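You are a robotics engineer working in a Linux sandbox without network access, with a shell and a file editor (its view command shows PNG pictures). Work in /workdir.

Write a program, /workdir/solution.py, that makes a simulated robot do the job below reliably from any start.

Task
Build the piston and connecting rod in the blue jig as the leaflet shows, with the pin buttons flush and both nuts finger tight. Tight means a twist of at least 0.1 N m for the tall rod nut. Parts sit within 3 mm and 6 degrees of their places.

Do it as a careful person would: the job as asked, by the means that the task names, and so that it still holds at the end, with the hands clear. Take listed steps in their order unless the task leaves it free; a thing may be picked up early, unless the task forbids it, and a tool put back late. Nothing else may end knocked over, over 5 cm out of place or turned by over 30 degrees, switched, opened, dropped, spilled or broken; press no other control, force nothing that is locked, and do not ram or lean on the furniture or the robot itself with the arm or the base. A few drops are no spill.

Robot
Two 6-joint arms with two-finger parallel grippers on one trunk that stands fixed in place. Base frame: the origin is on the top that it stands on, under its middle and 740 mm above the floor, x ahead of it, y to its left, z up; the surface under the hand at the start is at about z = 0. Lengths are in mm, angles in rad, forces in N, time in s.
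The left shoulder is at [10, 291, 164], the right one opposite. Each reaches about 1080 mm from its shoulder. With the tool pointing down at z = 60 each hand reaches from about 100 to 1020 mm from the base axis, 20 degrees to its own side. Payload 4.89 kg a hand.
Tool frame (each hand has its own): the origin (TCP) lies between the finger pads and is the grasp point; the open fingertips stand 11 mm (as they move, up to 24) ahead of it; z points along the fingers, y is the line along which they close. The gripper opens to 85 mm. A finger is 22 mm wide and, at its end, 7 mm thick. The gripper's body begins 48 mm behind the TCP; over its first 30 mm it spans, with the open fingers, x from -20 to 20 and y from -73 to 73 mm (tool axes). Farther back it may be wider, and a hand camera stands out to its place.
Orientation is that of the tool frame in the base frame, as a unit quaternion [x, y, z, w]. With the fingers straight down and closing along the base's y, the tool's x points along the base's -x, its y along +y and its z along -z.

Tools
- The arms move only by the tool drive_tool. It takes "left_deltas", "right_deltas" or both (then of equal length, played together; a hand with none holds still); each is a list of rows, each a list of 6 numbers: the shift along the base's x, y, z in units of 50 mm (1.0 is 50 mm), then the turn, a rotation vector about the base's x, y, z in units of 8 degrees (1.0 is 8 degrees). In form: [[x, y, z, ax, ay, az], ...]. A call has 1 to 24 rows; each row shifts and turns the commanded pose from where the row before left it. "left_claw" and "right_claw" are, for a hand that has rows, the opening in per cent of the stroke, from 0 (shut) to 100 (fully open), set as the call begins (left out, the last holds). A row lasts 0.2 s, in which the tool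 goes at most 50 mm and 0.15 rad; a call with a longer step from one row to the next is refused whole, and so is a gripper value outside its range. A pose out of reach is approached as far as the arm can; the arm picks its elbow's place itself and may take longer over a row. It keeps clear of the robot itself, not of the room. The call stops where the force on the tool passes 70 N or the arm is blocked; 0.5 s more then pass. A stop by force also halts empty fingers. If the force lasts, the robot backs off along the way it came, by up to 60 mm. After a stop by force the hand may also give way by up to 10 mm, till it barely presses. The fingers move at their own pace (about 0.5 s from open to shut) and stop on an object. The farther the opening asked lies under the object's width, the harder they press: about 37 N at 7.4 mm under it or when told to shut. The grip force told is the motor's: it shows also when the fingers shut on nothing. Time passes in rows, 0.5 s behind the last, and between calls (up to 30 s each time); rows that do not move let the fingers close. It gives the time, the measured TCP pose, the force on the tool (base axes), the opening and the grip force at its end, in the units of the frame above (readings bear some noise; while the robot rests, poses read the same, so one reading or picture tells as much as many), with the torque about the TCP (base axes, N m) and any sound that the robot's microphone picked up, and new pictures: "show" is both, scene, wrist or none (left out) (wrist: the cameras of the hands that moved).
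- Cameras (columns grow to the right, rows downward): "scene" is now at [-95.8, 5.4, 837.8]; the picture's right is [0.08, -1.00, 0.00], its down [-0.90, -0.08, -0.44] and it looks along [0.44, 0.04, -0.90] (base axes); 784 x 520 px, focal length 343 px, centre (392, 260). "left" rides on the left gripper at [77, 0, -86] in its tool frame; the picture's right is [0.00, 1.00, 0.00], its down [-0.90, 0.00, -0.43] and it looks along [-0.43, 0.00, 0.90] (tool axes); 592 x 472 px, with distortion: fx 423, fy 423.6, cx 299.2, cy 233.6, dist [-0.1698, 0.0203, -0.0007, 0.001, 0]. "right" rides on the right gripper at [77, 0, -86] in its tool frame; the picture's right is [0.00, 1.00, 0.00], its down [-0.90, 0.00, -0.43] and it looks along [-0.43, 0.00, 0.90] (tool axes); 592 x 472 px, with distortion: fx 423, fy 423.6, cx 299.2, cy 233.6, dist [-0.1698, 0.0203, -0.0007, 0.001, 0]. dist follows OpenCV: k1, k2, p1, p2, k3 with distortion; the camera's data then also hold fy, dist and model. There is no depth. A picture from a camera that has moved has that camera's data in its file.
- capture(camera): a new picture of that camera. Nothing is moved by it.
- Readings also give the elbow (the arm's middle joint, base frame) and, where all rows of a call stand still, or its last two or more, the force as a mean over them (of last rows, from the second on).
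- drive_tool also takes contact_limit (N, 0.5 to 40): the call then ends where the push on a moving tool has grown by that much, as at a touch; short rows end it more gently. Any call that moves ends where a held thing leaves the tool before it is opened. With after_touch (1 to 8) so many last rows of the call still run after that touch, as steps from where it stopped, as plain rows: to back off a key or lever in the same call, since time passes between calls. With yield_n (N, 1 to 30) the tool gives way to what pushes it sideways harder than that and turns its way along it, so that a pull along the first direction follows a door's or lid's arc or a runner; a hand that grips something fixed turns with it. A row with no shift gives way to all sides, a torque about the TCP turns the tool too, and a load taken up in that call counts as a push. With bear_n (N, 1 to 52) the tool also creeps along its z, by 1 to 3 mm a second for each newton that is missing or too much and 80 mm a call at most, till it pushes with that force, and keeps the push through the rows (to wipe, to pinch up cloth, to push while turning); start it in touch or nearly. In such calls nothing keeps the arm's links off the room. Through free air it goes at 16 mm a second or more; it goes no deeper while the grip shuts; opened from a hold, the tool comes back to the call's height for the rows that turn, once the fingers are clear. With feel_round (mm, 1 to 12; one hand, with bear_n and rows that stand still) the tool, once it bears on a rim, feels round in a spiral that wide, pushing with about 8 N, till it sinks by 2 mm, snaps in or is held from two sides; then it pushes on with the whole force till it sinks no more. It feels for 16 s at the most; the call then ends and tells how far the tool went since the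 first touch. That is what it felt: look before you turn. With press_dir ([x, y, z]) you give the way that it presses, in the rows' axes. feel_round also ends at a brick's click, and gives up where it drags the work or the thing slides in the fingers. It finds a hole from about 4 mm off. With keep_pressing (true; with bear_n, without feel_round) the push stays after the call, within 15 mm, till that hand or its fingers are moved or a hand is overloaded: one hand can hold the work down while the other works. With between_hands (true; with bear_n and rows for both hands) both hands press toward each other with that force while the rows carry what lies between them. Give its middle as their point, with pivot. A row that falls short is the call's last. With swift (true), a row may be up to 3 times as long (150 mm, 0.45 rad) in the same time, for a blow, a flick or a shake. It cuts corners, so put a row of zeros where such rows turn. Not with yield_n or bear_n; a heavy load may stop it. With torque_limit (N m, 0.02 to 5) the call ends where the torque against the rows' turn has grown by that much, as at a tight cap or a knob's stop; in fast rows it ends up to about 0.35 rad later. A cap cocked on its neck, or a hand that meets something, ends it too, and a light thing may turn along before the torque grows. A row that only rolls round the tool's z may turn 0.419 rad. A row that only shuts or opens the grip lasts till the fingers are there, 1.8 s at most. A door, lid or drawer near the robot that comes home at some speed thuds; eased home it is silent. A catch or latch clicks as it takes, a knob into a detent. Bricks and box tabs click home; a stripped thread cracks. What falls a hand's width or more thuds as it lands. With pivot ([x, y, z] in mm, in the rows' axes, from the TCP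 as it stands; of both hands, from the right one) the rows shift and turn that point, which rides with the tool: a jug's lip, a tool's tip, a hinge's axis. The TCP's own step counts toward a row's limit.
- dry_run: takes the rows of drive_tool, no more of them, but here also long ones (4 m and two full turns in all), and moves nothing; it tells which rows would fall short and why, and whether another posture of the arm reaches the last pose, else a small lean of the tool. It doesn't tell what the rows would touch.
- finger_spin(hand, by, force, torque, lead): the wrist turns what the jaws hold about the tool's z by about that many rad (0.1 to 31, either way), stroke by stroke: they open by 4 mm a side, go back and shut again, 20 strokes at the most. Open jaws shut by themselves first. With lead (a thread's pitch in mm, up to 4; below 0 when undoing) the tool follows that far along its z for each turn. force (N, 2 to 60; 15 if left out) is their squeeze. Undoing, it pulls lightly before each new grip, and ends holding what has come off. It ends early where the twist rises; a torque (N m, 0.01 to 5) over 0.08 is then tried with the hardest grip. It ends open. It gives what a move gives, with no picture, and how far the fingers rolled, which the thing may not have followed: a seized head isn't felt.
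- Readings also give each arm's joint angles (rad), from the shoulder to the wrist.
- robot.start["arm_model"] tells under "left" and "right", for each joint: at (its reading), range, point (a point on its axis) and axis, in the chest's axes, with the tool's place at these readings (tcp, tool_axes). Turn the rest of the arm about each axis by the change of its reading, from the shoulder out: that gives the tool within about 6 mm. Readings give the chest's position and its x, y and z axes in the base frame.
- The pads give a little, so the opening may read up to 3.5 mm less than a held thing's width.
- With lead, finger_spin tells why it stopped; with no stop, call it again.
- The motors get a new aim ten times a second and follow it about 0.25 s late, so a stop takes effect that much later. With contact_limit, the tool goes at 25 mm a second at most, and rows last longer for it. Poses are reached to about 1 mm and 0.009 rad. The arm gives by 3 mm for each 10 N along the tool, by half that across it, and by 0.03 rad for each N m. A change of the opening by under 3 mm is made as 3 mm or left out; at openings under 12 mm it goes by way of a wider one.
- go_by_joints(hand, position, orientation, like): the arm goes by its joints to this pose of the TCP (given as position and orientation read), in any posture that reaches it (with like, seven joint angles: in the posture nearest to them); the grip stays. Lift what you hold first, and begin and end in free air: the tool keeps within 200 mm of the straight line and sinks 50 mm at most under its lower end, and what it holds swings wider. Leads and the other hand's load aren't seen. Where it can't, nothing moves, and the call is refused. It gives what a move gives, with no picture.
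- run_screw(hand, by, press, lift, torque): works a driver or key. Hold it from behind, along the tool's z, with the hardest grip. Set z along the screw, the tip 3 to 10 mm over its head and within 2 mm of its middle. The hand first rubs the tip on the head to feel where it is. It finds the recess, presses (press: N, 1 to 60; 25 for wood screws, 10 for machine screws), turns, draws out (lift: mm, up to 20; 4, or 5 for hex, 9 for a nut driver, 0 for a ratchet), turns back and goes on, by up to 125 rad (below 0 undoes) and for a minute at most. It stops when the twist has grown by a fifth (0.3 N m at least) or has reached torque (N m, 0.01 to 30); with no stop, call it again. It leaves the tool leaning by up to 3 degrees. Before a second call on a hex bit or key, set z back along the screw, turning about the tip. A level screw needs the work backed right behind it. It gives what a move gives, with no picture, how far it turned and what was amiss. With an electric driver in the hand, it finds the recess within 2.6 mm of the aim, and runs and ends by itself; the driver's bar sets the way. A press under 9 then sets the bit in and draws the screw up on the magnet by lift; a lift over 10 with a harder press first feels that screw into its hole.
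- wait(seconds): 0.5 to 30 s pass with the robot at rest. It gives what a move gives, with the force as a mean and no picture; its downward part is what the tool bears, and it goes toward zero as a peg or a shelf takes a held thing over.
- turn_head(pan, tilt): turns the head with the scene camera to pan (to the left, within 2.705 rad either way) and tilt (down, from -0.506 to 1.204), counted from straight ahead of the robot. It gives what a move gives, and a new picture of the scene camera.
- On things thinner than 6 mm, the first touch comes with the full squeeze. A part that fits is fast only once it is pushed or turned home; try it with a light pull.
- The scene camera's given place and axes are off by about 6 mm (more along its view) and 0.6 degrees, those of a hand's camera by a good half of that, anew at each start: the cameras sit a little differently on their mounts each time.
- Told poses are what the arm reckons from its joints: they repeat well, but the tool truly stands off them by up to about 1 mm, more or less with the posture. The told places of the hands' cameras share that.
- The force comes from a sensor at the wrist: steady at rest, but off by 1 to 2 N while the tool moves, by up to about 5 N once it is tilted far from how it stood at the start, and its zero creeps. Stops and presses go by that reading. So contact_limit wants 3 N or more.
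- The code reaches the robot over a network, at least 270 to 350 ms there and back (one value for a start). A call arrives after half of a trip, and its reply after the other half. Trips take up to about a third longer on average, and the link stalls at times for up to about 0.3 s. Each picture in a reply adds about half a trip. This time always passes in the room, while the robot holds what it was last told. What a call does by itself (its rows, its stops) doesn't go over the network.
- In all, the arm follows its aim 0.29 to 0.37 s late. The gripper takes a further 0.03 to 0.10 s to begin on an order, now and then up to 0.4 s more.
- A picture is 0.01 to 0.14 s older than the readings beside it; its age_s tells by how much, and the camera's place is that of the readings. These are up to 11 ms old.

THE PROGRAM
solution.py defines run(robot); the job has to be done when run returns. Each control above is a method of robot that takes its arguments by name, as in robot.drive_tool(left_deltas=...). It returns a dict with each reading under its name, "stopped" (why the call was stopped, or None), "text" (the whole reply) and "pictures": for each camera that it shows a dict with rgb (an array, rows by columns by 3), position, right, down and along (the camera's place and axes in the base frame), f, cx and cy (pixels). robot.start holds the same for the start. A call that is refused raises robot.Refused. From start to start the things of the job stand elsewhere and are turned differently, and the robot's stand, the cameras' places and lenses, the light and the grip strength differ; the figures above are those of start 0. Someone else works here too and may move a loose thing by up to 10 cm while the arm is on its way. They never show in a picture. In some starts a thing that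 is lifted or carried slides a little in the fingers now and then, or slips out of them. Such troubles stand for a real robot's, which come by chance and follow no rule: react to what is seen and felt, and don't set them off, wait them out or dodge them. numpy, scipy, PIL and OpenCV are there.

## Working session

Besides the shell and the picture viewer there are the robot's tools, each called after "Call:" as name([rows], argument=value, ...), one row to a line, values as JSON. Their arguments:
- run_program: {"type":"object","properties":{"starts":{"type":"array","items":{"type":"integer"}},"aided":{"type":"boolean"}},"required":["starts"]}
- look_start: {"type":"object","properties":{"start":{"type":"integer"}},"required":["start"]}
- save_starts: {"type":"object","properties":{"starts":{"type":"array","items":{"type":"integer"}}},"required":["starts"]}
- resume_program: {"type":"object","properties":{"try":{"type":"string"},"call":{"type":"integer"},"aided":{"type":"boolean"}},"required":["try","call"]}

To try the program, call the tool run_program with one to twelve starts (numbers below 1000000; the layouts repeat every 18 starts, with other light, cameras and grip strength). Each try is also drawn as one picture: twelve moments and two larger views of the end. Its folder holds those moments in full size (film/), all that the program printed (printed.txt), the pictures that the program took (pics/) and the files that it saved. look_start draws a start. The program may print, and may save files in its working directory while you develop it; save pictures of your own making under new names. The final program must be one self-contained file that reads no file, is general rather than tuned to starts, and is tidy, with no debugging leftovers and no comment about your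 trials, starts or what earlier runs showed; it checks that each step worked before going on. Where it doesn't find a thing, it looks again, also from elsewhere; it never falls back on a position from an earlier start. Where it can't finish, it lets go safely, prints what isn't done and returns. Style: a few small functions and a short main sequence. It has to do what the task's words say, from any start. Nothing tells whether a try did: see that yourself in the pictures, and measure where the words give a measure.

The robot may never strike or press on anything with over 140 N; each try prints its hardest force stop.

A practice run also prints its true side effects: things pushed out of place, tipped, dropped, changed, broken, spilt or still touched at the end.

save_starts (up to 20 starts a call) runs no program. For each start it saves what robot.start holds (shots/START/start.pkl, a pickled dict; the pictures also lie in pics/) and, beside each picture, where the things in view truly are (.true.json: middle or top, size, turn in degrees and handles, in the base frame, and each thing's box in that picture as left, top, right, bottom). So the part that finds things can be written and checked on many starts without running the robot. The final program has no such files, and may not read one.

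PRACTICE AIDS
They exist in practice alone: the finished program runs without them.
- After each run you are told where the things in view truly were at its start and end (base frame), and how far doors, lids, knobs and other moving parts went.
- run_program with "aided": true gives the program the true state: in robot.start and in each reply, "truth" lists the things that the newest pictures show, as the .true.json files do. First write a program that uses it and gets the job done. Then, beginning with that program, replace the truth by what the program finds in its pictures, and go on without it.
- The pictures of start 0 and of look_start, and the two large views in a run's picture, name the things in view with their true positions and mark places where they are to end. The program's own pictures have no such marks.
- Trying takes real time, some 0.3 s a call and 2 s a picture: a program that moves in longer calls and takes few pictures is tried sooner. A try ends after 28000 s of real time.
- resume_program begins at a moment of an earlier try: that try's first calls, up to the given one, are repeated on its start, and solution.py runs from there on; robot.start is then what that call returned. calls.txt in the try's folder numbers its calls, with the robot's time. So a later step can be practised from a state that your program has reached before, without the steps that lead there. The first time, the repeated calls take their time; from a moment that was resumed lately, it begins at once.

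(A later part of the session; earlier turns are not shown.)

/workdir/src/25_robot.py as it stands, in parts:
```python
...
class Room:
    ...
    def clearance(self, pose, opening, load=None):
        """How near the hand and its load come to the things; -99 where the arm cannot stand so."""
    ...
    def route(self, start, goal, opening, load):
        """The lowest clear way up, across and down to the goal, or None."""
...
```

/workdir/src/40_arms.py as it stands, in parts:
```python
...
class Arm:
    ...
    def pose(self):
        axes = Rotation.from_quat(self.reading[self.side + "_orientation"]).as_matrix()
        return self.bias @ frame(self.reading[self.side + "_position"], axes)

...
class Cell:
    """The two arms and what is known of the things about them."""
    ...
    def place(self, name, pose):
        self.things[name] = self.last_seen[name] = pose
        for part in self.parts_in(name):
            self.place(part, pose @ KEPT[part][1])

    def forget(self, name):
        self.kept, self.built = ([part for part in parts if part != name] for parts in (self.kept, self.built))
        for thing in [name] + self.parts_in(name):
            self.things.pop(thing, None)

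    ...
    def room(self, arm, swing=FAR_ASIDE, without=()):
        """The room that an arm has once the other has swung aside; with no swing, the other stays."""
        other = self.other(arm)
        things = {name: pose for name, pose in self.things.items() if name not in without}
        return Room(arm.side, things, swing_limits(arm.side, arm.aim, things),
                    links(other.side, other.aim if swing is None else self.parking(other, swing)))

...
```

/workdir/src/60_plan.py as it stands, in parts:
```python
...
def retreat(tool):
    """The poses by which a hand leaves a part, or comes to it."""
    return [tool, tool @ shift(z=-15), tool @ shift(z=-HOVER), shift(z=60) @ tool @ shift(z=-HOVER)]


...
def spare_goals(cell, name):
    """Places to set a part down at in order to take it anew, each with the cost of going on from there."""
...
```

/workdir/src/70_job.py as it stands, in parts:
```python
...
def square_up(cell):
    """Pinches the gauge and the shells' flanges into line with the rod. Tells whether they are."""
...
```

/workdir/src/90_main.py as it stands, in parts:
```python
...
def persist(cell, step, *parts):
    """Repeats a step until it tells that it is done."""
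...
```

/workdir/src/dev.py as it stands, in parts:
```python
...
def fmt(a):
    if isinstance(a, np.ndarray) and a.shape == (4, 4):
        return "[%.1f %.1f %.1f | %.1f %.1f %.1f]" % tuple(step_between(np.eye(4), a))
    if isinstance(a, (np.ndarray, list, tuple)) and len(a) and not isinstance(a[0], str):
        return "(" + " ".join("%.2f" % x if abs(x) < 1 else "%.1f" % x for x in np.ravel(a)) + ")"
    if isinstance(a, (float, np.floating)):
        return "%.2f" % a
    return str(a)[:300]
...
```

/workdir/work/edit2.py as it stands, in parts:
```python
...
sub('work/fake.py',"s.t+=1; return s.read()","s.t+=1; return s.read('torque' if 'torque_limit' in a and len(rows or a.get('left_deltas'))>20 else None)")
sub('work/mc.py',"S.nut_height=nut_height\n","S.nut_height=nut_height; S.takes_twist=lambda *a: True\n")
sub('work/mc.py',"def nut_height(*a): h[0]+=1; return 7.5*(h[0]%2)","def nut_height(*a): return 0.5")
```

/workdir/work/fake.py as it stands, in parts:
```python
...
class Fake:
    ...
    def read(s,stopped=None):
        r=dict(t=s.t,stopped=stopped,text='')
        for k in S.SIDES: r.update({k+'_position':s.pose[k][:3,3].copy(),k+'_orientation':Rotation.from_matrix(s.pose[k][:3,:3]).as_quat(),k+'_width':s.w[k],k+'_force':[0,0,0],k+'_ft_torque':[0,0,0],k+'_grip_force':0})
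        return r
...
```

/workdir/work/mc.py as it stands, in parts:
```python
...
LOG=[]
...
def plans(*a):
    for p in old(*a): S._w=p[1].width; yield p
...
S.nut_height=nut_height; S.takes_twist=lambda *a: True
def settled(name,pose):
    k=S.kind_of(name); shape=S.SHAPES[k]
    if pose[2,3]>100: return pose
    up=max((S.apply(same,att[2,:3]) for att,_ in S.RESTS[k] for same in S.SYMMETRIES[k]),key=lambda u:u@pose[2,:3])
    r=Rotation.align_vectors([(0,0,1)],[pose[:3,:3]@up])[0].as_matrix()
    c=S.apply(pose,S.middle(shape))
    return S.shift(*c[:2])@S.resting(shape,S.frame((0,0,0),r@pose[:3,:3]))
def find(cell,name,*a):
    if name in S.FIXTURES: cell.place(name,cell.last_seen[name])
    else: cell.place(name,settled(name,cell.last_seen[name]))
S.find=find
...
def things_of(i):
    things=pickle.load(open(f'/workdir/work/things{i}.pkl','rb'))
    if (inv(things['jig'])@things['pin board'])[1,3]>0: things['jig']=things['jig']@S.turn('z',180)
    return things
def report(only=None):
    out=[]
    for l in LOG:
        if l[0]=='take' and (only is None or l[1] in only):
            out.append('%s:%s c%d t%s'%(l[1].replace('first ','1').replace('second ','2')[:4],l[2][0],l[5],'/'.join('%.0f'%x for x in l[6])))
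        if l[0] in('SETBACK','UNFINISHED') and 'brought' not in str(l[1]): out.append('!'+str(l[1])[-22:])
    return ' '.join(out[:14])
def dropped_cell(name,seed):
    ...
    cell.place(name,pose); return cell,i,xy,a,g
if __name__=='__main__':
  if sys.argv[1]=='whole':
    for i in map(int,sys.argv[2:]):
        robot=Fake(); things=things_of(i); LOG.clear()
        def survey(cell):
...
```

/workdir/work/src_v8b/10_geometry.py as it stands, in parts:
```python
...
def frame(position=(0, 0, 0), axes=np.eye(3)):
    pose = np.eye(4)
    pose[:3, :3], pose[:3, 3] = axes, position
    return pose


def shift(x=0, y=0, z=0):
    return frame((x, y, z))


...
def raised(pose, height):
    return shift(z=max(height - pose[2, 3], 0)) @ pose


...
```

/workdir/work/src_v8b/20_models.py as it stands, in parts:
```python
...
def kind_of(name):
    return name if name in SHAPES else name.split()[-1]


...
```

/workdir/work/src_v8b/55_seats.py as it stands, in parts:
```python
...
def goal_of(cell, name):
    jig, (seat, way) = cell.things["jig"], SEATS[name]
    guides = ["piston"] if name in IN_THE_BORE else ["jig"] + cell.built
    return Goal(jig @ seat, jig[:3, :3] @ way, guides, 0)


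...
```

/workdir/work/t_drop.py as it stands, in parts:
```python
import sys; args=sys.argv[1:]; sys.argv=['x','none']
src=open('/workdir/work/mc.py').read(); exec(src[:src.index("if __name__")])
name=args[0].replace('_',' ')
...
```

```bash
cd /workdir && sed -n '/^class Fake/,/^LOG=/p' work/fake.py; cat src/60_plan.py; cat work/a.txt work/b.txt | tail -3 | cut -c1-200; pgrep -af mc.py
```

```text
class Fake:
    class Refused(Exception): pass
    def __init__(s):
        s.pose={k:S.pose_of(k,(-30,330,600,0,0,0)) for k in S.SIDES}; s.w={k:85 for k in S.SIDES}; s.t=0; s.start=s.read(); s.next_width=0
    def read(s,stopped=None):
        r=dict(t=s.t,stopped=stopped,text='')
        for k in S.SIDES: r.update({k+'_position':s.pose[k][:3,3].copy(),k+'_orientation':Rotation.from_matrix(s.pose[k][:3,:3]).as_quat(),k+'_width':s.w[k],k+'_force':[0,0,0],k+'_ft_torque':[0,0,0],k+'_grip_force':0})
        return r
    def drive_tool(s,**a):
        for k in S.SIDES:
            rows=a.get(k+'_deltas',[]); assert len(rows)<=24
            for row in rows:
                st=np.array(row)*S.ROW_UNITS
                assert np.linalg.norm(st[:3])<=50.01 and (np.linalg.norm(st[3:])<8.6 or np.linalg.norm(st[3:5])<0.5 and abs(st[5])<24),st
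                s.pose[k]=S.stepped(s.pose[k],st); s.t+=0.2
            if k+'_claw' in a: s.w[k]=a[k+'_claw']*.85 or s.next_width
        s.t+=1; return s.read('torque' if 'torque_limit' in a and len(rows or a.get('left_deltas'))>20 else None)
    def dry_run(s,**a): return {'every row is in reach':1}
    def finger_spin(s,**a): return s.read('rose to the torque')
LOG=[]


# ---------------------------------------------------------------- choosing grasps

# A grasp is the tool's pose in a part's frame, with the part's width there and the opening to come with.
Grasp = namedtuple("Grasp", "pose width opening cost")

HOVER, SPARE, OVERHANG, MOST_TILT, SEATING_TILT = 40, 8, 22, 56, 33


def pinch(point, yaw, width, depths, offsets=(0,), cost=0, lean=0, first=0):
    """Yields the grasps all round a closing line, which runs along y unless it is turned by `yaw` or `lean`.

    The tips go past the point by one of the depths (the deeper, the more sliding the grasp outlasts),
    and the pads are set off to the side by one of the offsets."""
    line = frame(point) @ turn("z", yaw) @ turn("x", lean) @ DOWN
    for swing, depth, offset, flip in product(np.arange(first, 360, 15), depths, offsets, HALF_TURNS):
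        pose = line @ turn("y", swing) @ shift(offset, 0, depth - tip_reach(width)) @ flip
        for spare, extra in ((14, 0), (7, 10)):
            yield Grasp(pose, width, min(width + spare, WIDE_OPEN), cost + extra + abs(offset) + 3 * (depths[0] - depth))


PINCHES = {
    "piston": [((0, 0, z), yaw, 56, (16, 8), (0,), abs(yaw) / 2) for z in (38, 12) for yaw in (0, -20, 20, -55, 55, 90)],
    "rod": [((0, 0, 12), 90, 64.8, (9,)), ((0, 0, -10), 90, 74, (3,), (0, -8, 8), 90),
            *(((0, 0, z), 90, 28.5 + z / 6, (3,), (0, -5, 5), 40, 0, 7.5) for z in (-44, -52))],
    "pin": [((0, -14.5, 0), 90, 14, (9,), (-7, 7)), ((0, -13, 0), 90, 14, (4,), (-7, 7), 20)],
    "button": [*(((0, 0.9, 0), 90, 14, (4,), (-8.5, 8.5), 0, 0, first) for first in (0, 7.5)),
               ((0, 1.5, 0), 90, 14, (2,), (-8.5, 8.5), 25), ((0, 13.5, 0), 90, 7.7, (2,), (-7, 0, 7), 60),
               ((0, 8.5, 0), 0, 18, (3,), (-6, 0, 6), 70, -8)],
    "shell": [((x, 0, z), 0, 25.2, (9, 2.2), (0, -7, 7), abs(x)) for x, z in arc(20, 210, 330, 5)]
    + [((0, 0, -3), 90, 46.6, (8, 3), (0, -6, 6), 60)],
    "gauge": [((0, 0, 0), 0, 26, (5,)), ((0, -6, 0), 90, 33.4, (4,), (0, -7, 7), 30)],
    "cap": [((0, 0, 10), 90, 73.4, (7, 3), (0, -8, 8)), ((0, 0, 14), 90, 73.4, (3,), (-4, 4), 20),
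            ((0, 0, 29), 0, 20, (4,), (0,), 10), ((0, 0, 31), 0, 20, (4,), (0, -7, 7), 18),
            ((0, 0, 25.1), 0, 19.3, (6,), (0,), 20, 90)],
    "nut": [((0, 0, 11.5), 0, 13, (7.5, 4), (0, -7, 7)), ((0, 0, 10), 90, 15, (3,), (0, -4, 4, -7, 7), 50),
            ((0, 0, 10), 90, 15, (0,), (0, -7, 7), 180),
            *(((0, 0, 11.5), yaw, 14.4, (4, 1), (-7, 7), 80) for yaw in (-15, 15)),
            *(((0, 0, 10), yaw, 14, (0,), (-3, 3), 190, lean) for yaw in (-12, 12) for lean in (-2, 2))],
}


@cache
def grasps_of(kind):
    grasps = (grasp._replace(pose=same @ grasp.pose)
              for way in PINCHES[kind] for grasp in pinch(*way) for same in SYMMETRIES[kind])
    return list({(np.round(grasp.pose * 20).astype(int).tobytes(), grasp.opening): grasp for grasp in grasps}.values())


def variants(name, goals):
    """The goals in all turns in which the part looks the same."""
    return [goal._replace(pose=goal.pose @ same) for goal in goals for same in SYMMETRIES[kind_of(name)]]


def tilts(parts, grasps, most):
    """The tool's tilt for each pose of a part and each grasp; infinite if too much, or if a tip meets the table."""
    x, y, z, height = np.einsum("mi,nij->jmn", np.array(parts)[:, 2], [grasp.pose for grasp in grasps])
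    width = np.array([grasp.width for grasp in grasps])
    lowest = height + z * tip_reach(width) - 11 * abs(x) - (width / 2 + 7.5) * abs(y)
    angles = np.degrees(np.arccos(np.clip(-z, -1, 1)))
    return np.where((angles < most) & (lowest > -1), angles, np.inf)


def goal_costs(name, part, goals, grasps, slack=0):
    """For each goal and each grasp, the cost of taking a part there, leaving aside what is in the way.

    A hand that seats a button must not overhang it by much, as the other hand needs its half of the jig."""
    most = [[slack + (SEATING_TILT if goal.guides and name != "rod" else MOST_TILT)] for goal in goals]
    costs = tilts([goal.pose for goal in goals], grasps, most)
    if goals[0].guides and kind_of(name) == "button":
        costs[:, [apply(grasp.pose, CAMERA_ENDS)[:, 1].max() > OVERHANG + 4 * slack for grasp in grasps]] = np.inf
    return costs + [[goal.cost + 0.05 * apart(part, goal.pose)[1]] for goal in goals]


def retreat(tool):
    """The poses by which a hand leaves a part, or comes to it."""
    return [tool, tool @ shift(z=-15), tool @ shift(z=-HOVER), shift(z=60) @ tool @ shift(z=-HOVER)]


def taking_cost(room, cleared, tool, grasp, least):
    """The cost of a tight fit on the way down to a part, and with the jaws shut on it."""
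    cost = room.crowding(retreat(tool), grasp.opening, least)
    return cost + cleared.crowding([tool], grasp.width, least) if cost < np.inf else cost


def putting_cost(room, goal, grip, width, least=0.3):
    """The cost of a tight fit at a goal, and of a camera that looks against the way in."""
    tool = goal.pose @ grip
    way_in = [frame(share * goal.way) @ tool for share in (0, 1, 0.5, 0.2)]
    cost = room.crowding(way_in, width, least) + 30 * max(-tool[:2, 0] @ unit(goal.way)[:2], 0)
    return cost + room.crowding(retreat(tool), min(width + SPARE, WIDE_OPEN), least) if cost < np.inf else cost


def best_goals(room, goals, costs, grasp, least=0.3):
    """Yields the goals that a grasp serves, each with its whole cost, the best first."""
    options = [(costs[index], goals[index]) for index in np.argsort(costs)[:40]]
    return cheapest(options, lambda goal: putting_cost(room, goal, grasp.pose, grasp.width, least))


def plans(cell, name, goals, arms, least=0.3):
    """Yields arm, grasp and goal by which a part can be taken to a goal: the best first, and no two alike.

    After grasps have failed, it avoids their like and asks for more room."""
    def surcharge(arm, grasp, costs):
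        tool = part @ grasp.pose
        cost = taking_cost(*rooms[arm], tool, grasp, least + len(cell.foiled) % 3)
        if cost < np.inf:
            cost += sum(100 / (1 + norm((abs(inv(old) @ tool) - np.eye(4)) * (3, 3, 3, 0.15)) ** 2) for old in cell.foiled)
            cost += next(best_goals(rooms[arm][1], goals, costs, grasp), [np.inf])[0] - costs.min()
        return cost

    part, goals, grasps = cell.things[name], variants(name, goals), grasps_of(kind_of(name))
    taking = [(tilt + grasp.cost, grasp) for tilt, grasp in zip(tilts([part], grasps, MOST_TILT)[0], grasps) if tilt < np.inf]
    putting = goal_costs(name, part, goals, [grasp for _, grasp in taking]).T if taking else []
    options = ((cost + costs.min() + effort(arm, part[:3, 3]), arm, grasp, costs)
               for (cost, grasp), costs in zip(taking, putting) for arm in arms)
    rooms, offered = {arm: (cell.room(arm), cell.room(arm, without=[name])) for arm in arms}, set()
    for _, arm, grasp, costs in cheapest(options, surcharge):
        for _, goal in islice(best_goals(rooms[arm][1], goals, costs, grasp), 2):
            likeness = arm, np.round(np.array([part, goal.pose]) @ grasp.pose * (3, 3, 3, 0.02)).astype(int).tobytes()
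            if likeness not in offered:
                offered.add(likeness)
                yield arm, grasp, goal


def placings(cell, arm, goals):
    """Yields the goals that the held part can be taken to, the best first; none if it has swung round in the jaws."""
    goals, grasp = variants(arm.holds, goals), Grasp(arm.grip, arm.width, arm.width, 0)
    costs = goal_costs(arm.holds, arm.pose @ inv(arm.grip), goals, [grasp], slack=4)[:, 0]
    return (goal for _, goal in best_goals(cell.room(arm), goals, costs, grasp, -1) if abs(arm.width - arm.span) < 12)


# ---------------------------------------------------------------- taking anew

ROCKS = {"button": (0, 36), "nut": (0, -22, 22), "cap": (0, -15, 15), "shell": (0, -30, 30)}
REGRASP = 150


def releases_of(kind):
    """Yields the poses in which a part can be let go on the table, each with the rest that it then rocks into."""
    for attitude, _ in RESTS[kind]:
        rocks = [turn("x", angle) for angle in ROCKS.get(kind, (0,))]
        rocks += [turn("y", 90)] * (kind == "shell" and attitude is UPRIGHT)
        yield from ((resting(SHAPES[kind], rock @ attitude), resting(SHAPES[kind], attitude)) for rock in rocks)


def free_spots(cell, name):
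    """Yields free places on the table, each with a cost. That holds some chance, so that attempts differ."""
    taken = np.concatenate([skin_at(*thing) for thing in cell.things.items()])[:, :2]
    spots = np.mgrid[150:411:20, -330:331:20].reshape(2, -1).T
    free = cdist(spots, taken).min(1) - norm(np.ptp(shape_of(name).triangles, axis=(0, 1))) / 2
    costs = 2000 / np.clip(free, 0.1, 70) + 0.1 * norm(spots - (330, 0), axis=1) + cell.chance.uniform(0, 15, len(spots))
    while costs.min() < 250:
        spot = spots[costs.argmin()]
        yield shift(*spot), costs.min()
        costs[norm(spots - spot, axis=1) < 90] = np.inf


def seating_costs(cell, name, arm):
    """For each grasp, the cost of seating a part that this arm holds by it."""
    grasps, goals, room = grasps_of(kind_of(name)), variants(name, [goal_of(cell, name)]), cell.room(arm, without=[name])
    costs = goal_costs(name, goals[0].pose, goals, grasps).T + (0 if arm in seating_arms(cell, name) else np.inf)
    return np.array([next(best_goals(room, goals, *pair), [np.inf])[0] for pair in zip(costs, grasps)])


def prospects(cell, name, releases, rests):
    """For each rest, the best ways on from there to the seat, by way of more rests if need be: cost, arm, grasp."""
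    grasps, again = grasps_of(kind_of(name)), np.inf
    taking = tilts(rests, grasps, MOST_TILT) + [grasp.cost for grasp in grasps]
    putting = np.min([tilts(np.array(releases) @ same, grasps, MOST_TILT) for same in SYMMETRIES[kind_of(name)]], 0)
    seating = np.array([seating_costs(cell, name, arm) for arm in cell.arms])
    for _ in range(2):
        again = (putting + REGRASP + (taking + np.minimum(seating.min(0), again)).min(1, keepdims=True)).min(0)
    return [sorted(((costs[index], arm, grasps[index]) for arm, costs in zip(cell.arms, row + np.minimum(seating, again))
                    for index in np.argsort(costs)[:6]), key=lambda way: way[0]) for row in taking]


def spare_goals(cell, name):
    """Places to set a part down at in order to take it anew, each with the cost of going on from there."""
    def onward(rest, ways):
        return min(5 * REGRASP, next((cost for cost, arm, grasp in ways if rooms[arm].crowding(
            retreat(rest @ grasp.pose)[::3], grasp.opening) < np.inf), np.inf))

    rooms = {arm: cell.room(arm, without=[name]) for arm in cell.arms}
    releases, rests = zip(*releases_of(kind_of(name)))
    goals, ways = [], list(zip(releases, rests, prospects(cell, name, releases, rests)))
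    for (spot, cost), yaw in product(islice(free_spots(cell, name), 6), range(0, 360, 30)):
        place = spot @ turn("z", yaw)
        goals += [Goal(place @ release, 25 * UP, [], cost + onward(place @ rest, onwards) + apart(release, rest)[1] / 2)
                  for release, rest, onwards in ways]
    if name == "rod" and "rack" in cell.things:
        goals.append(Goal(cell.things["rack"] @ KEPT[name][1], 115 * UP, ["rack"], 60))
    return goals
15 cpu 204 sim 763 rod:l c0 t0/0 1but:l c8 t29/15 2but:r c8 t29/15 cap:r c0 t2/0 1nut:r c87 t15/15 2nut:l c57 t8/8 2nut:l c57 t7/7 2nut:r c57 t53/23 2nut:r c17 t0/0 !t would not come right
Stopped, as it would not come right. Not done: centring the gauge, pressing the buttons flush.
16 cpu 33 sim 671 rod:l c0 t0/0 1but:l c8 t19/15 2but:r c8 t19/15 cap:r c24 t30/30 1nut:r c17 t30/30 2nut:r c17 t0/0 !t would not come right
```

```bash
cd /workdir && cat src/40_arms.py src/55_seats.py
```

```text
# ---------------------------------------------------------------- moving and looking

ROW_UNITS = np.array([50, 50, 50, 8, 8, 8])
ASIDE, FAR_ASIDE, PARKING_HEIGHT = 20, 120, 600


class Arm:
    """One arm, with what it was last told, what it holds and how its camera sits."""

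    def __init__(self, robot, side):
        self.robot, self.side, self.reading = robot, side, robot.start
        self.bias, self.mount = np.eye(4), np.eye(4)
        self.aim, self.opening = self.pose, self.width
        self.holds = self.grip = self.span = self.exit = None
        self.came_from = self.aim
        self.busy = False

    @property
    def pose(self):
        axes = Rotation.from_quat(self.reading[self.side + "_orientation"]).as_matrix()
        return self.bias @ frame(self.reading[self.side + "_position"], axes)

    @property
    def width(self):
        return self.reading[self.side + "_width"]

    @property
    def twist(self):
        return self.reading[self.side + "_ft_torque"][2]

    @property
    def parked(self):
        return posture_of(self.side, self.aim)[2] > PARKING_HEIGHT - 30

    @property
    def load(self):
        """The box about the held part, in the tool's frame."""
        if self.holds is None:
            return None
        points = skin_at(self.holds, inv(self.grip))[:, :3]
        return np.c_[points.min(0) - 2, points.max(0) + 2].ravel()

    def rows(self, poses):
        steps = [step_between(a, b) / ROW_UNITS for a, b in zip([self.aim] + poses, poses)]
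        return {self.side + "_deltas": np.array(steps).tolist()}

    def drive(self, poses, opening=None, **limits):
        """Plays one row for each pose. Gives the reason if the robot stopped."""
        self.opening = self.opening if opening is None else min(opening, WIDE_OPEN)
        claw = {self.side + "_claw": 100 * self.opening / WIDE_OPEN} if opening is not None else {}
        self.reading = self.robot.drive_tool(**self.rows(poses), **claw, **limits)
        miss = step_between(poses[-1], self.pose)
        lost = self.reading["stopped"] or norm(miss[:3]) > 3 or norm(miss[3:]) > 2
        self.aim = self.pose if lost else stepped(poses[-1], miss * (0 if limits else 0.5))
        watch(self, poses, limits)  # dev
        return self.reading["stopped"]

    def glide(self, poses, pace=45, **limits):
        """Moves through the poses on straight lines. Gives the reason if the robot stopped."""
        poses = [p for a, b in zip([self.aim] + poses, poses) for p in line(a, b, pace)]
        while poses:
            poses = line(self.aim, poses[0], 49) + poses[1:]
            if self.drive(poses[:24], **limits):
                return self.reading["stopped"]
            poses = poses[24:]
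        return None

    def move(self, poses, pace=45, **limits):
        """Glides to the last pose, or raises a setback."""
        stopped = self.glide(poses, pace, **limits)
        if stopped or apart(self.pose, poses[-1])[0] > 5:
            raise Setback(f"the {self.side} arm did not get there ({(stopped or 'it fell short')[:100]})")

    def settle(self, pose):
        for _ in range(3):
            if any(np.greater(apart(self.pose, pose), (0.6, 0.5))):
                self.move([pose], 10)

    def set_jaws(self, opening):
        self.drive([self.aim], opening)

    def back_off(self):
        """Leaves a tight place by the way that was noted on entering it."""
        if self.exit is not None:
            self.glide([frame(self.exit[:3, 3], self.aim[:3, :3])], 5, contact_limit=25)
        self.exit, self.busy = None, False

    def fault(self, poses):
        """Why the arm could not go through the poses, if so."""
        try:
            reply = self.robot.dry_run(**self.rows(poses))
        except self.robot.Refused as refusal:
            return str(refusal)
        return None if "every row is in reach" in reply else reply["text"]


class Cell:
    """The two arms and what is known of the things about them."""

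    def __init__(self, robot):
        self.robot = robot
        self.arms = [Arm(robot, side) for side in SIDES]
        self.things, self.last_seen = {}, {}
        self.kept, self.built, self.foiled = list(KEPT), [], []
        self.chance = np.random.default_rng(0)

    def parts_in(self, holder):
        return [name for name in self.kept if KEPT[name][0] == holder]

    def place(self, name, pose):
        self.things[name] = self.last_seen[name] = pose
        for part in self.parts_in(name):
            self.place(part, pose @ KEPT[part][1])

    def forget(self, name):
        self.kept, self.built = ([part for part in parts if part != name] for parts in (self.kept, self.built))
        for thing in [name] + self.parts_in(name):
            self.things.pop(thing, None)

    def shape(self, name):
        """A thing's shape, with the parts that it keeps."""
        return sum((shape_of(part).at(KEPT[part][1]) for part in self.parts_in(name)), shape_of(name))

    def solid(self, names=None, without=()):
        """The known things, or some of them, as one shape."""
        names = self.things if names is None else names
        return sum((shape_of(name).at(self.things[name]) for name in names if name not in without), Shape())

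    def other(self, arm):
        return self.arms[arm is self.arms[0]]

    def holder(self, name):
        return next((arm for arm in self.arms if arm.holds == name), None)

    def free_arms(self):
        return [arm for arm in self.arms if not arm.busy and arm.holds is None]

    def parking(self, arm, swing):
        """Where a hand will be once it has been asked to swing aside."""
        now = posture_of(arm.side, arm.aim)[0]
        swing = min(swing, swing_limits(arm.side, arm.aim, self.things)[1] - 3)
        if arm.busy or arm.parked and now > swing - 3:
            return arm.aim
        return pose_of(arm.side, (max(swing, now), 330, PARKING_HEIGHT, 0, 0, 0))

    def room(self, arm, swing=FAR_ASIDE, without=()):
        """The room that an arm has once the other has swung aside; with no swing, the other stays."""
        other = self.other(arm)
        things = {name: pose for name, pose in self.things.items() if name not in without}
        return Room(arm.side, things, swing_limits(arm.side, arm.aim, things),
                    links(other.side, other.aim if swing is None else self.parking(other, swing)))

    def look(self, arm):
        reply = self.robot.capture(camera=arm.side)
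        view = View(reply["pictures"][arm.side])
        view.opening, view.tool = arm.width, arm.bias @ view.told @ inv(CAMERA)
        view.pose = arm.bias @ view.told @ arm.mount
        bars = [MAST] + links(arm.side, arm.pose)[:3] + links(self.other(arm).side, self.other(arm).pose)
        keep(view, arm, self, reply)  # dev
        fingers = finger_shape(arm.width).at(view.tool)
        view.blind = sum((bar(*link) for link in bars), SHAPES["stand"] + fingers).triangles
        return view


def cheapest(options, surcharge):
    """Yields options (cost, ...) by their cost plus a surcharge, of which it works out as few as it can."""
    waiting = []
    for index, (cost, *option) in enumerate(sorted(options, key=lambda option: option[0])):
        while waiting and waiting[0][0] <= cost:
            yield heapq.heappop(waiting)[2]
        cost += surcharge(*option) if cost < np.inf else 0
        if cost < np.inf:
            heapq.heappush(waiting, (cost, index, (cost, *option)))
    yield from (option for _, _, option in sorted(waiting))


def follow(arm, route, opening=None):
    """Goes up first, so that the corner is not cut and the jaws open in free air."""
    arm.came_from = route[0]
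    if apart(arm.aim, route[0])[0] > 3:
        arm.move(route[:1])
    if opening is not None and opening != arm.opening:
        arm.set_jaws(opening)
    dropped(arm, route)  # dev
    arm.move(route[1:])


def park(cell, arm, swing=ASIDE):
    goal = cell.parking(arm, swing)
    if goal is not arm.aim:
        room = cell.room(arm, None)
        route = room.route(arm.aim, goal, arm.width, arm.load)
        if route is None:
            arm.glide([shift(z=20) @ arm.aim], contact_limit=15)
            follow(arm, room.route(arm.aim, arm.came_from, arm.width, arm.load) or [arm.aim] * 2)
            raise Setback(f"the {arm.side} arm has no way out")
        follow(arm, route)


def travel(cell, arm, goal, opening=None, then=()):
    """Takes the hand to the goal, provided that it can go on to the poses in `then`. Tells whether it did."""
    width = arm.width if opening is None else opening
    for swing in (ASIDE, FAR_ASIDE):
        room = cell.room(arm, swing)
        route = room.route(arm.aim, goal, width, arm.load)
        if route is None or any(room.clearance(pose, width) == -99 for pose in then):
            continue
        park(cell, cell.other(arm), swing)
        trial = route[:1] + route[-2:0:-(len(route) // 5 + 1)][::-1] + [goal]
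        for pose in then:
            leg = across_to(arm.side, trial[-1], pose)
            trial += leg[::-max(len(leg) // 4 + 1, 6)][::-1]
        fault = arm.fault(trial[:24])
        if fault is None:
            follow(arm, route, opening)
            return True
        note("fault", arm.side, fault[:150])  # dev
        if "other arm" not in fault:
            break
    return False


def look_at(cell, target, distance, yaw=None, slant=0, arms=None):
    """A picture of the target, taken as nearly as can be with the hand at this yaw and the sight at this slant."""
    def camera_stops(arm):
        room, roll = cell.room(arm), posture_of(arm.side, arm.aim)[5]
        for turned, slanted, farther in product(range(0, 360, 30), {slant, 0, 20, 35}, (0, 100)):
            sight = frame(target) @ turn("z", turned) @ turn("y", -slanted) @ shift(z=distance + farther)
            pose = sight @ turn("y", 15) @ DOWN @ frame(-CAMERA[:3, 3])
            change = abs(posture_of(arm.side, pose)[5] - roll) / 8 if yaw is None else abs(wrap(turned - yaw))
            yield change + abs(slanted - slant) + farther / 2 + effort(arm, target), arm, room, pose, sight[:3, 3]

    def blocked(arm, room, pose, eye):
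        sight = np.c_[np.linspace(0.9 * target + 0.1 * eye, eye, 12), np.zeros(12)]
        free = (room.clearance(pose, WIDE_OPEN) > 22
                and ball_gap(sight, np.r_[room.bounds, balls_along(links(arm.side, pose)[:3])]) > 10)
        return 100 * hidden(eye, target[None] + (0, 0, 8), cover)[0] if free else np.inf

    cover = (cell.solid() + SHAPES["stand"]).triangles
    stops = (stop for arm in arms or cell.free_arms() for stop in camera_stops(arm))
    for _, arm, _, pose, _ in islice(cheapest(stops, blocked), 12):
        if travel(cell, arm, pose, WIDE_OPEN):
            return [cell.look(arm)]
    return []


def effort(arm, place):
    """The cost of using this arm at this place: for coming out of its parking, and for reaching across."""
    return 30 * arm.parked + 0.2 * max(-place[1] * SIDES[arm.side], 0)


# ---------------------------------------------------------------- where the parts go

# A goal is a pose for a part, the way from there to where it sets out, the things to take sight on, and a cost.
Goal = namedtuple("Goal", "pose way guides cost")

HALF_TURNS = [UPRIGHT, turn("z", 180)]
ROLLS = [turn("y", angle) for angle in np.arange(0, 360, 22.5)]
ROUND_ABOUT = {"pin": 1, "button": 1, "gauge": 1, "nut": 2}
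SYMMETRIES = {"piston": HALF_TURNS, "rod": HALF_TURNS, "shell": HALF_TURNS, "cap": HALF_TURNS, "button": ROLLS,
              "pin": [a @ b for a in HALF_TURNS for b in ROLLS], "gauge": [a @ b for a in HALF_TURNS for b in ROLLS],
              "nut": [turn("z", angle) for angle in range(0, 360, 60)]}
UP, OUT, FAR_SIDE = np.array([0.0, 0, 1]), np.array([0.0, -1, 0]), turn("z", 180)
NUT_DROP, THREAD_PITCH = 5.9, 1.25

# Where each part is let go, in the jig's frame, and the way from there to where it sets out.
SEATS = {
    "piston": (shift(z=JIG_FLOOR), 122 * UP),
    "rod": (shift(z=SPLIT_LEVEL), 107 * UP),
    "pin": (shift(0, -21, PIN_LEVEL + 0.8), 42 * OUT),
    "first button": (shift(0, -32.5, PIN_LEVEL + 0.8), 26 * OUT),
    "second button": (FAR_SIDE @ shift(0, -32.5, PIN_LEVEL + 0.8), -26 * OUT),
    "lower shell": (shift(z=SPLIT_LEVEL), 70 * UP),
    "gauge": (shift(z=SPLIT_LEVEL), 62 * UP),
    "upper shell": (shift(z=SPLIT_LEVEL) @ turn("y", 180), 46 * UP),
    "cap": (shift(z=SPLIT_LEVEL), 46 * UP),
    "first nut": (shift(STUD_X, 0, SPLIT_LEVEL + STUD_TOP - NUT_DROP) @ turn("z", 30), 19 * UP),
    "second nut": (shift(-STUD_X, 0, SPLIT_LEVEL + STUD_TOP - NUT_DROP) @ turn("z", 30), 19 * UP),
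}
BUTTONS, IN_THE_BORE = {-1: "first button", 1: "second button"}, ("pin", "first button", "second button")
# How much farther along that way a part sits than where it is let go, at the least and at the most.
FARTHER = {"pin": (0, 26), "button": (6, 7), "nut": (0, 8)}


def goal_of(cell, name):
    jig, (seat, way) = cell.things["jig"], SEATS[name]
    guides = ["piston"] if name in IN_THE_BORE else ["jig"] + cell.built
    return Goal(jig @ seat, jig[:3, :3] @ way, guides, 0)


def arm_beside(cell, side):
    """The arm on the jig's near side (-1), where the pin board is, or on its far side (1)."""
    return cell.arms[int(cell.things["jig"][1, 1] * side < 0)]


def seating_arms(cell, name):
    return [arm_beside(cell, side) for side in BUTTONS if BUTTONS[side] == name] or cell.arms


def sits_at(name, pose, goal):
    kind, way, limits = kind_of(name), unit(goal.way), (4, 12) if name in IN_THE_BORE else (2.5, 5)
    seat = frame(way * -np.clip((goal.pose - pose)[:3, 3] @ way, *FARTHER.get(kind, (0, 0)))) @ goal.pose
    for same in SYMMETRIES[kind]:
        step = step_between(np.eye(4), inv(seat @ same) @ pose)
        if kind in ROUND_ABOUT:
            step[3 + ROUND_ABOUT[kind]] = 0
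        if norm(step[:3]) < limits[0] and norm(step[3:]) < limits[1]:
            return True
    return False
```

```bash
cd /workdir && python3 - <<'E'
import re
s=open('work/mc.py').read()
s=s.replace("def settled(name,pose):","sq=S.square_up\ndef square_up(cell):\n    cell.robot.next_width=26; return sq(cell)\nS.square_up=square_up\ndef settled(name,pose):")
s=s.replace("    else: cell.place(name,settled(name,cell.last_seen[name]))","    elif name in ORIG and norm(ORIG[name][:3,3]-cell.last_seen[name][:3,3])<1e-6: cell.place(name,ORIG[name])\n    else: cell.place(name,settled(name,cell.last_seen[name]))")
s=s.replace("def find(cell,name,*a):","ORIG={}\ndef find(cell,name,*a):")
s=s.replace("robot=Fake(); things=things_of(i); LOG.clear()","robot=Fake(); things=things_of(i); LOG.clear(); ORIG.update(things)")
s=s.replace("""        if l[0] in('SETBACK'""","""        if l[0]=='square up': out.append('SQ:%s %s'%(l[1][0],S.fmt(l[2])))
        if l[0] in('SETBACK'""")
s=s.replace("out[:14]","out[:22]")
s=s.replace("  if sys.argv[1]=='whole':","""  if sys.argv[1]=='late':
    for i in map(int,sys.argv[2:]):
        cell=S.Cell(Fake()); things=things_of(i); LOG.clear(); ORIG.update(things); t=time.process_time()
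        for n,p in things.items(): cell.place(n,p)
        for n in S.SEATS:
            if n=='first nut': break
            cell.forget(n); cell.place(n,S.goal_of(cell,n).pose@S.shift(y={'pin':21,'button':6}.get(S.kind_of(n),0))); cell.built.append(n)
        try:
            for st in ((S.fit_nut,'first nut'),(S.fit_buttons,),(S.fit_nut,'second nut'),(S.square_up,),(S.fit_buttons,)): S.persist(cell,*st)
        except S.Unfinished as e: print('UNFINISHED',e)
        print(i,'cpu %.0f'%(time.process_time()-t),report(),flush=True)
  elif sys.argv[1]=='whole':""")
open('work/mc.py','w').write(s)
E
export OMP_NUM_THREADS=1 OPENBLAS_NUM_THREADS=1; (timeout 500 python3 work/mc.py whole 7 8 17 > work/a.txt 2>&1 &) ; timeout 500 python3 work/mc.py late 1 0 2 > work/b.txt 2>&1; sleep 20; cat work/a.txt work/b.txt | cut -c1-400
```

```text
7 cpu 176 sim 541 rod:r c0 t0/0 1but:l c8 t48/15 2but:r c8 t19/15 cap:r c18 t10/0 1nut:r c96 t30/10 1nut:r c17 t0/0 2nut:r c7 t0/0 SQ:r [271.5 -19.3 155.0 | 180.0 -0.1 0.0]
8 cpu 46 sim 496 rod:l c0 t0/0 1but:l c8 t19/15 2but:r c8 t29/15 cap:r c18 t0/0 1nut:r c17 t0/0 2nut:r c17 t2/0 SQ:r [220.5 29.9 155.0 | 180.0 -0.1 0.0]
17 cpu 40 sim 522 rod:r c0 t0/0 1but:l c8 t29/15 2but:r c8 t19/15 cap:r c18 t1/0 1nut:r c17 t0/0 2nut:r c7 t15/15 SQ:r [272.9 -20.4 155.0 | 180.0 -0.2 0.0]
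```

```bash
cd /workdir && cat src/25_robot.py
```

```text
# ---------------------------------------------------------------- the robot's shape

SIDES = {"left": 1, "right": -1}
ARM_BASE = np.array([60.0, 420.0, 164.0])
UPPER_ARM, FOREARM, SIDE_STEP, WRIST_LINK, HAND_LENGTH, WIDE_OPEN = 425, 392, 134, 100, 242, 85
DOWN = turn("y", 180)
CAMERA = frame((77, 0, -86), np.array([[0, 1, 0], [-0.9019, 0, -0.432], [-0.432, 0, 0.9019]]).T)
CAMERA_ENDS = [(-55, 0, -84), (101, 0, -84)]
MAST = (np.array([11.0, 0, 107]), np.array([-170.0, 0, 830]), 20)
HUGE = 1e8
TABLE = np.array([[0, 0, -HUGE, HUGE]])


def tip_reach(opening):
    """How far the fingertips stand ahead of the TCP."""
    return np.sqrt(57.5 ** 2 - (opening / 2 - 5.5) ** 2) - 33


def hand_boxes(opening):
    """Half of the hand, as x, y and z ranges in the tool's frame: pad, its back, knuckle, palm, links, camera."""
    y, tip = opening / 2, tip_reach(opening)
    return np.array([(-11, 11, y, y + 7.5, tip - 37.5, tip), (-7.5, 7.5, y + 7.5, y + 13.5, tip - 45, tip - 6),
                     (-19, 19, y + 2, y + 33, tip - 60, tip - 40), (-20, 20, 0, 41, -80, -48),
                     (-15, 15, 41, max(62, y + 31), -78, -48), (-55, 101, 0, 16, -120, -84)])


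def finger_shape(opening):
    """What the hand's own camera sees of it."""
    y, tip = opening / 2, tip_reach(opening)
    link = loft([[(x, b + d, z) for x, d in ((-20, 0), (20, 0), (20, 24), (-20, 24))]
                 for b, z in ((3, -80), (y + 1, tip - 40))])
    return (box(*hand_boxes(opening)[0]) + box(-8, 8, y + 7.5, y + 14.5, tip - 40, tip - 5)
            + box(-19, 19, y + 2, y + 35, tip - 60, tip - 36) + link).twice()


def mirrored(pose, side):
    mirror = np.diag([1, SIDES[side], 1, 1])
    return mirror @ pose @ mirror


def posture_of(side, pose):
    """The arm's swing, the wrist's reach and height from the shoulder, and the hand's pitch, lean and roll."""
    pose = mirrored(pose, side)
    x, z = pose[:3, 0], pose[:3, 2]
    wrist = pose[:3, 3] - HAND_LENGTH * z - ARM_BASE
    swing = np.arctan2(wrist[1], wrist[0]) + np.arcsin(min(SIDE_STEP / norm(wrist[:2]), 1))
    ahead, outward = np.array([[np.cos(swing), np.sin(swing), 0], [-np.sin(swing), np.cos(swing), 0]])
    link = unit(np.cross(z, outward))
    wrist -= WRIST_LINK * link
    hand = np.arctan2(-link[2], link @ ahead), np.arcsin(z @ outward), np.arctan2(np.cross(link, x) @ z, -link @ x)
    return np.r_[np.degrees(swing), wrist @ ahead, wrist[2], np.degrees(hand)]


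def pose_of(side, posture):
    swing, reach, height, pitch, lean, roll = posture
    wrist = frame(ARM_BASE) @ turn("z", swing) @ shift(reach, -SIDE_STEP, height) @ turn("y", pitch)
    hand = shift(WRIST_LINK) @ turn("x", lean) @ turn("z", roll) @ DOWN @ shift(z=HAND_LENGTH)
    return mirrored(wrist @ hand, side)


def within_range(posture):
    _, reach, height, _, _, roll = posture
    return abs(roll) < 171 and reach > 0 and 157 < np.hypot(reach, height) < 795


def links(side, pose):
    """The arm as bars (two ends, radius): base, shoulder, upper arm, elbow, forearm, wrist, hand."""
    swing, reach, height = posture_of(side, pose)[:3]
    span = np.hypot(reach, height)
    rise = np.arctan2(height, reach) + np.arccos(
        np.clip((UPPER_ARM ** 2 + span ** 2 - FOREARM ** 2) / (2 * UPPER_ARM * span), -1, 1))
    x, z = UPPER_ARM * np.cos(rise), UPPER_ARM * np.sin(rise)
    joints = [(0, 0, -164), (0, 0, 0), (0, -138, 0), (x, -138, z), (x, -7, z), (reach, 13, height),
              (reach, -SIDE_STEP, height)]
    joints = np.r_[apply(frame(ARM_BASE) @ turn("z", swing), joints) * (1, SIDES[side], 1),
                   apply(pose, [(0, 0, -HAND_LENGTH), (0, 0, -115)])]
    hand = apply(pose, [(0, -48, -52), (0, 48, -52), (-30, 0, -100), (82, 0, -100), (0, 0, -52), (0, 0, 5)])
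    return list(zip(joints, joints[1:], (75, 64, 55, 60, 45, 42, 42, 40))) + list(zip(hand[::2], hand[1::2], [24] * 3))


def balls_along(bars):
    return np.concatenate([np.linspace(np.r_[a, radius], np.r_[b, radius], 2 + int(norm(b - a) / radius))
                           for a, b, radius in bars])


def box_gaps(boxes, pose, balls):
    """The least distance from each box of a hand at `pose`, or from its mirror image, to the balls."""
    points = (balls[:, :3] - pose[:3, 3]) @ pose[:3, :3]
    points[:, 1] = abs(points[:, 1])
    out = np.maximum(boxes[:, None, 0::2] - points, points - boxes[:, None, 1::2])
    return (norm(np.maximum(out, 0), axis=2) + np.minimum(out.max(2), 0) - balls[:, 3]).min(1, initial=99)


def ball_gap(some, others):
    return (cdist(some[:, :3], others[:, :3]) - some[:, 3:] - others[:, 3]).min(initial=99)


def swing_limits(side, pose, things):
    """How far an arm can swing before its shoulder's housing meets something tall, or might."""
    swing = posture_of(side, pose)[0]
    if "rack" not in things:
        return -165, max(swing, -5) + 1
    balls = np.concatenate([skin_at(*thing) for thing in things.items()])
    tall = balls[balls[:, 2] > 105, :2] * (1, SIDES[side]) - ARM_BASE[:2]
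    met = heading(tall[norm(tall, axis=1) < 222].T) + 90
    return min(met[met < swing].max(initial=-185) + 20, swing - 1), max(met[met >= swing].min(initial=185) - 20, swing + 1)


class Room:
    """What one arm has to keep clear of: the things, the wall behind the leaflet, the mast and the other arm."""

    def __init__(self, side, things, swings, other_links):
        self.side, self.things, self.swings, self.known = side, {"stand": np.eye(4), **things}, swings, {}
        leaflet = things["leaflet"][0, 3]
        wall = (leaflet + np.sign(leaflet) * (120 + HUGE), 0, 0, HUGE)
        self.bounds = np.r_[[wall], balls_along([MAST] + other_links)]
        self.rough = np.concatenate([TABLE] + [skin_at(*thing) for thing in self.things.items()])

    @cached_property
    def fine(self):
        points = [skin_at(*thing, True)[:, :3] for thing in self.things.items()]
        return KDTree(np.concatenate([np.zeros((0, 3))] + points), balanced_tree=False)

    def clearance(self, pose, opening, load=None):
        """How near the hand and its load come to the things; -99 where the arm cannot stand so."""
        posture = posture_of(self.side, pose)
        if not (within_range(posture) and self.swings[0] < posture[0] < self.swings[1]):
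            return -99
        boxes = hand_boxes(opening) if load is None else np.r_[hand_boxes(opening), [load]]
        bars = links(self.side, pose)
        arm = balls_along(bars[2:8])[3:]
        if min(*box_gaps(boxes, pose, np.r_[self.bounds, balls_along(bars[:3])]), ball_gap(arm, self.bounds)) < 12:
            return -99
        near = self.rough[norm(self.rough[:, :3] - pose[:3, 3], axis=1) - self.rough[:, 3] < 220]
        gaps = np.r_[box_gaps(boxes, pose, near), ball_gap(arm, self.rough[::3]) - 3]
        for index in np.flatnonzero(gaps[:-1] < 4) if gaps.min() > -9 else ():
            gaps[index] = min(self.fine_gap(boxes[index], pose), 8)
        return gaps.min()

    def fine_gap(self, box, pose):
        middles = apply(pose, box.reshape(3, 2).mean(1) * [(1, 1, 1), (1, -1, 1)])
        near = self.fine.query_ball_point(middles, norm(box[1::2] - box[::2]) / 2 + 6)
        points = self.fine.data[np.concatenate(near).astype(int)]
        return box_gaps(box[None], pose, np.r_[TABLE, np.c_[points, np.zeros(len(points))]])[0]

    def crowding(self, poses, opening, least=0.3):
        """The cost of a tight fit at these poses: infinite where less than `least` is left."""
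        cost = 0
        for pose in poses:
            key = np.round(pose * 50).astype(int).tobytes(), opening
                self.known[key] = self.clearance(pose, opening)
            if self.known[key] < least:
                return np.inf
            cost = max(cost, 60 / (1 + self.known[key]) if self.known[key] > 0 else 60 - 60 * self.known[key])
        return cost

    def route(self, start, goal, opening, load):
        """The lowest clear way up, across and down to the goal, or None."""
        roll = posture_of(self.side, start)[5]
        start = start @ turn("z", SIDES[self.side] * (roll - np.clip(roll, -170, 170)))
        for tuck, height in product((0, 130, 260), np.arange(max(min(start[2, 3], goal[2, 3]), 110), 600, 30)):
            top = raised(goal, height)
            way = [raised(start, height)] + across_to(self.side, raised(start, height), top, tuck)
            if all(self.clearance(pose, opening, load) > 22 for pose in way[len(way) // 2::-1] + way[len(way) // 2:]):
                clear = all(self.clearance(pose, opening) > 0 for pose in line(top, goal, 30))
                return way + [top, goal] if clear else None
        return None


def across_to(side, start, goal, tuck=0):
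    """The poses on the way from posture to posture, which leads round the base and unwinds the wrist.

    Midway, the arm is drawn in by `tuck`."""
    def way(count):
        postures = np.linspace(*ends, count)
        postures[:, 1] -= tuck * (1 - np.linspace(-1, 1, count) ** 2)
        return [pose_of(side, posture) for posture in postures]

    ends = posture_of(side, start), posture_of(side, goal)
    rough = way(9)
    return way(2 + int(8 * max(max(apart(a, b) / np.array([44, 8])) for a, b in zip(rough, rough[1:]))))[1:]
```

```bash
cd /workdir && cat > work/t_nut1.py <<'E'
import sys; sys.argv=['x','none']+sys.argv[1:]
exec(open('/workdir/work/mc.py').read().split("if __name__")[0])
i=int(sys.argv[2]); name=sys.argv[3].replace('_',' ')
cell=S.Cell(Fake()); things=things_of(i)
for n,p in things.items(): cell.place(n,p)
for n in S.SEATS:
    if n==name: break
    cell.forget(n); cell.place(n,S.goal_of(cell,n).pose@S.shift(y={'pin':21,'button':6}.get(S.kind_of(n),0))); cell.built.append(n)
print({n:S.fmt(p) for n,p in cell.things.items() if n in('jig',name,'rack','pin board','leaflet')})
t=time.process_time(); goals=S.spare_goals(cell,name); print('spare',time.process_time()-t)
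part=cell.things[name]
for least in (0.3,-1.5):
  for k,(arm,g,goal) in enumerate(S.islice(S.plans(cell,name,goals,cell.arms,least),16)):
    tool=part@g.pose; room=cell.room(arm)
    free=S.shift(z=15)@tool; end=goal.pose@g.pose
    then=[tool,free,S.raised(free,280),S.frame(goal.way)@end,end]
    r=[cell.room(arm,sw).route(arm.aim,tool@S.shift(z=-40),g.opening,None) is not None for sw in (20,120)]
    print(least,arm.side,'cost',g.cost,'open',g.opening,S.fmt(tool),'clr',S.fmt([room.clearance(p,g.opening) for p in S.retreat(tool)]),'then',S.fmt([room.clearance(p,g.opening) for p in then]),r,'%.0f'%(time.process_time()-t),flush=True)
E
export OMP_NUM_THREADS=1 OPENBLAS_NUM_THREADS=1; timeout 500 python3 work/t_nut1.py 1 second_nut; ls runs/*start{1,19,55,73}/log.txt; ls shots | head -30
```

```text
{'jig': '[176.0 -29.0 0.0 | 0.0 0.0 -0.0]', 'leaflet': '[-190.3 14.0 1.3 | -0.0 0.0 179.6]', 'rack': '[18.3 -157.6 0.0 | -0.0 -0.0 176.6]', 'pin board': '[176.3 -330.8 -0.8 | 0.0 -0.0 -15.2]', 'second nut': '[102.5 -12.8 8.6 | 71.9 -79.9 -69.4]'}
spare 30.083311097000003
runs/019_start1/log.txt
runs/020_start19/log.txt
runs/022_start19/log.txt
runs/027_start55/log.txt
runs/032_start73/log.txt
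0
1
10
11
12
13
14
15
16
17
2
3
4
5
6
7
8
9
```

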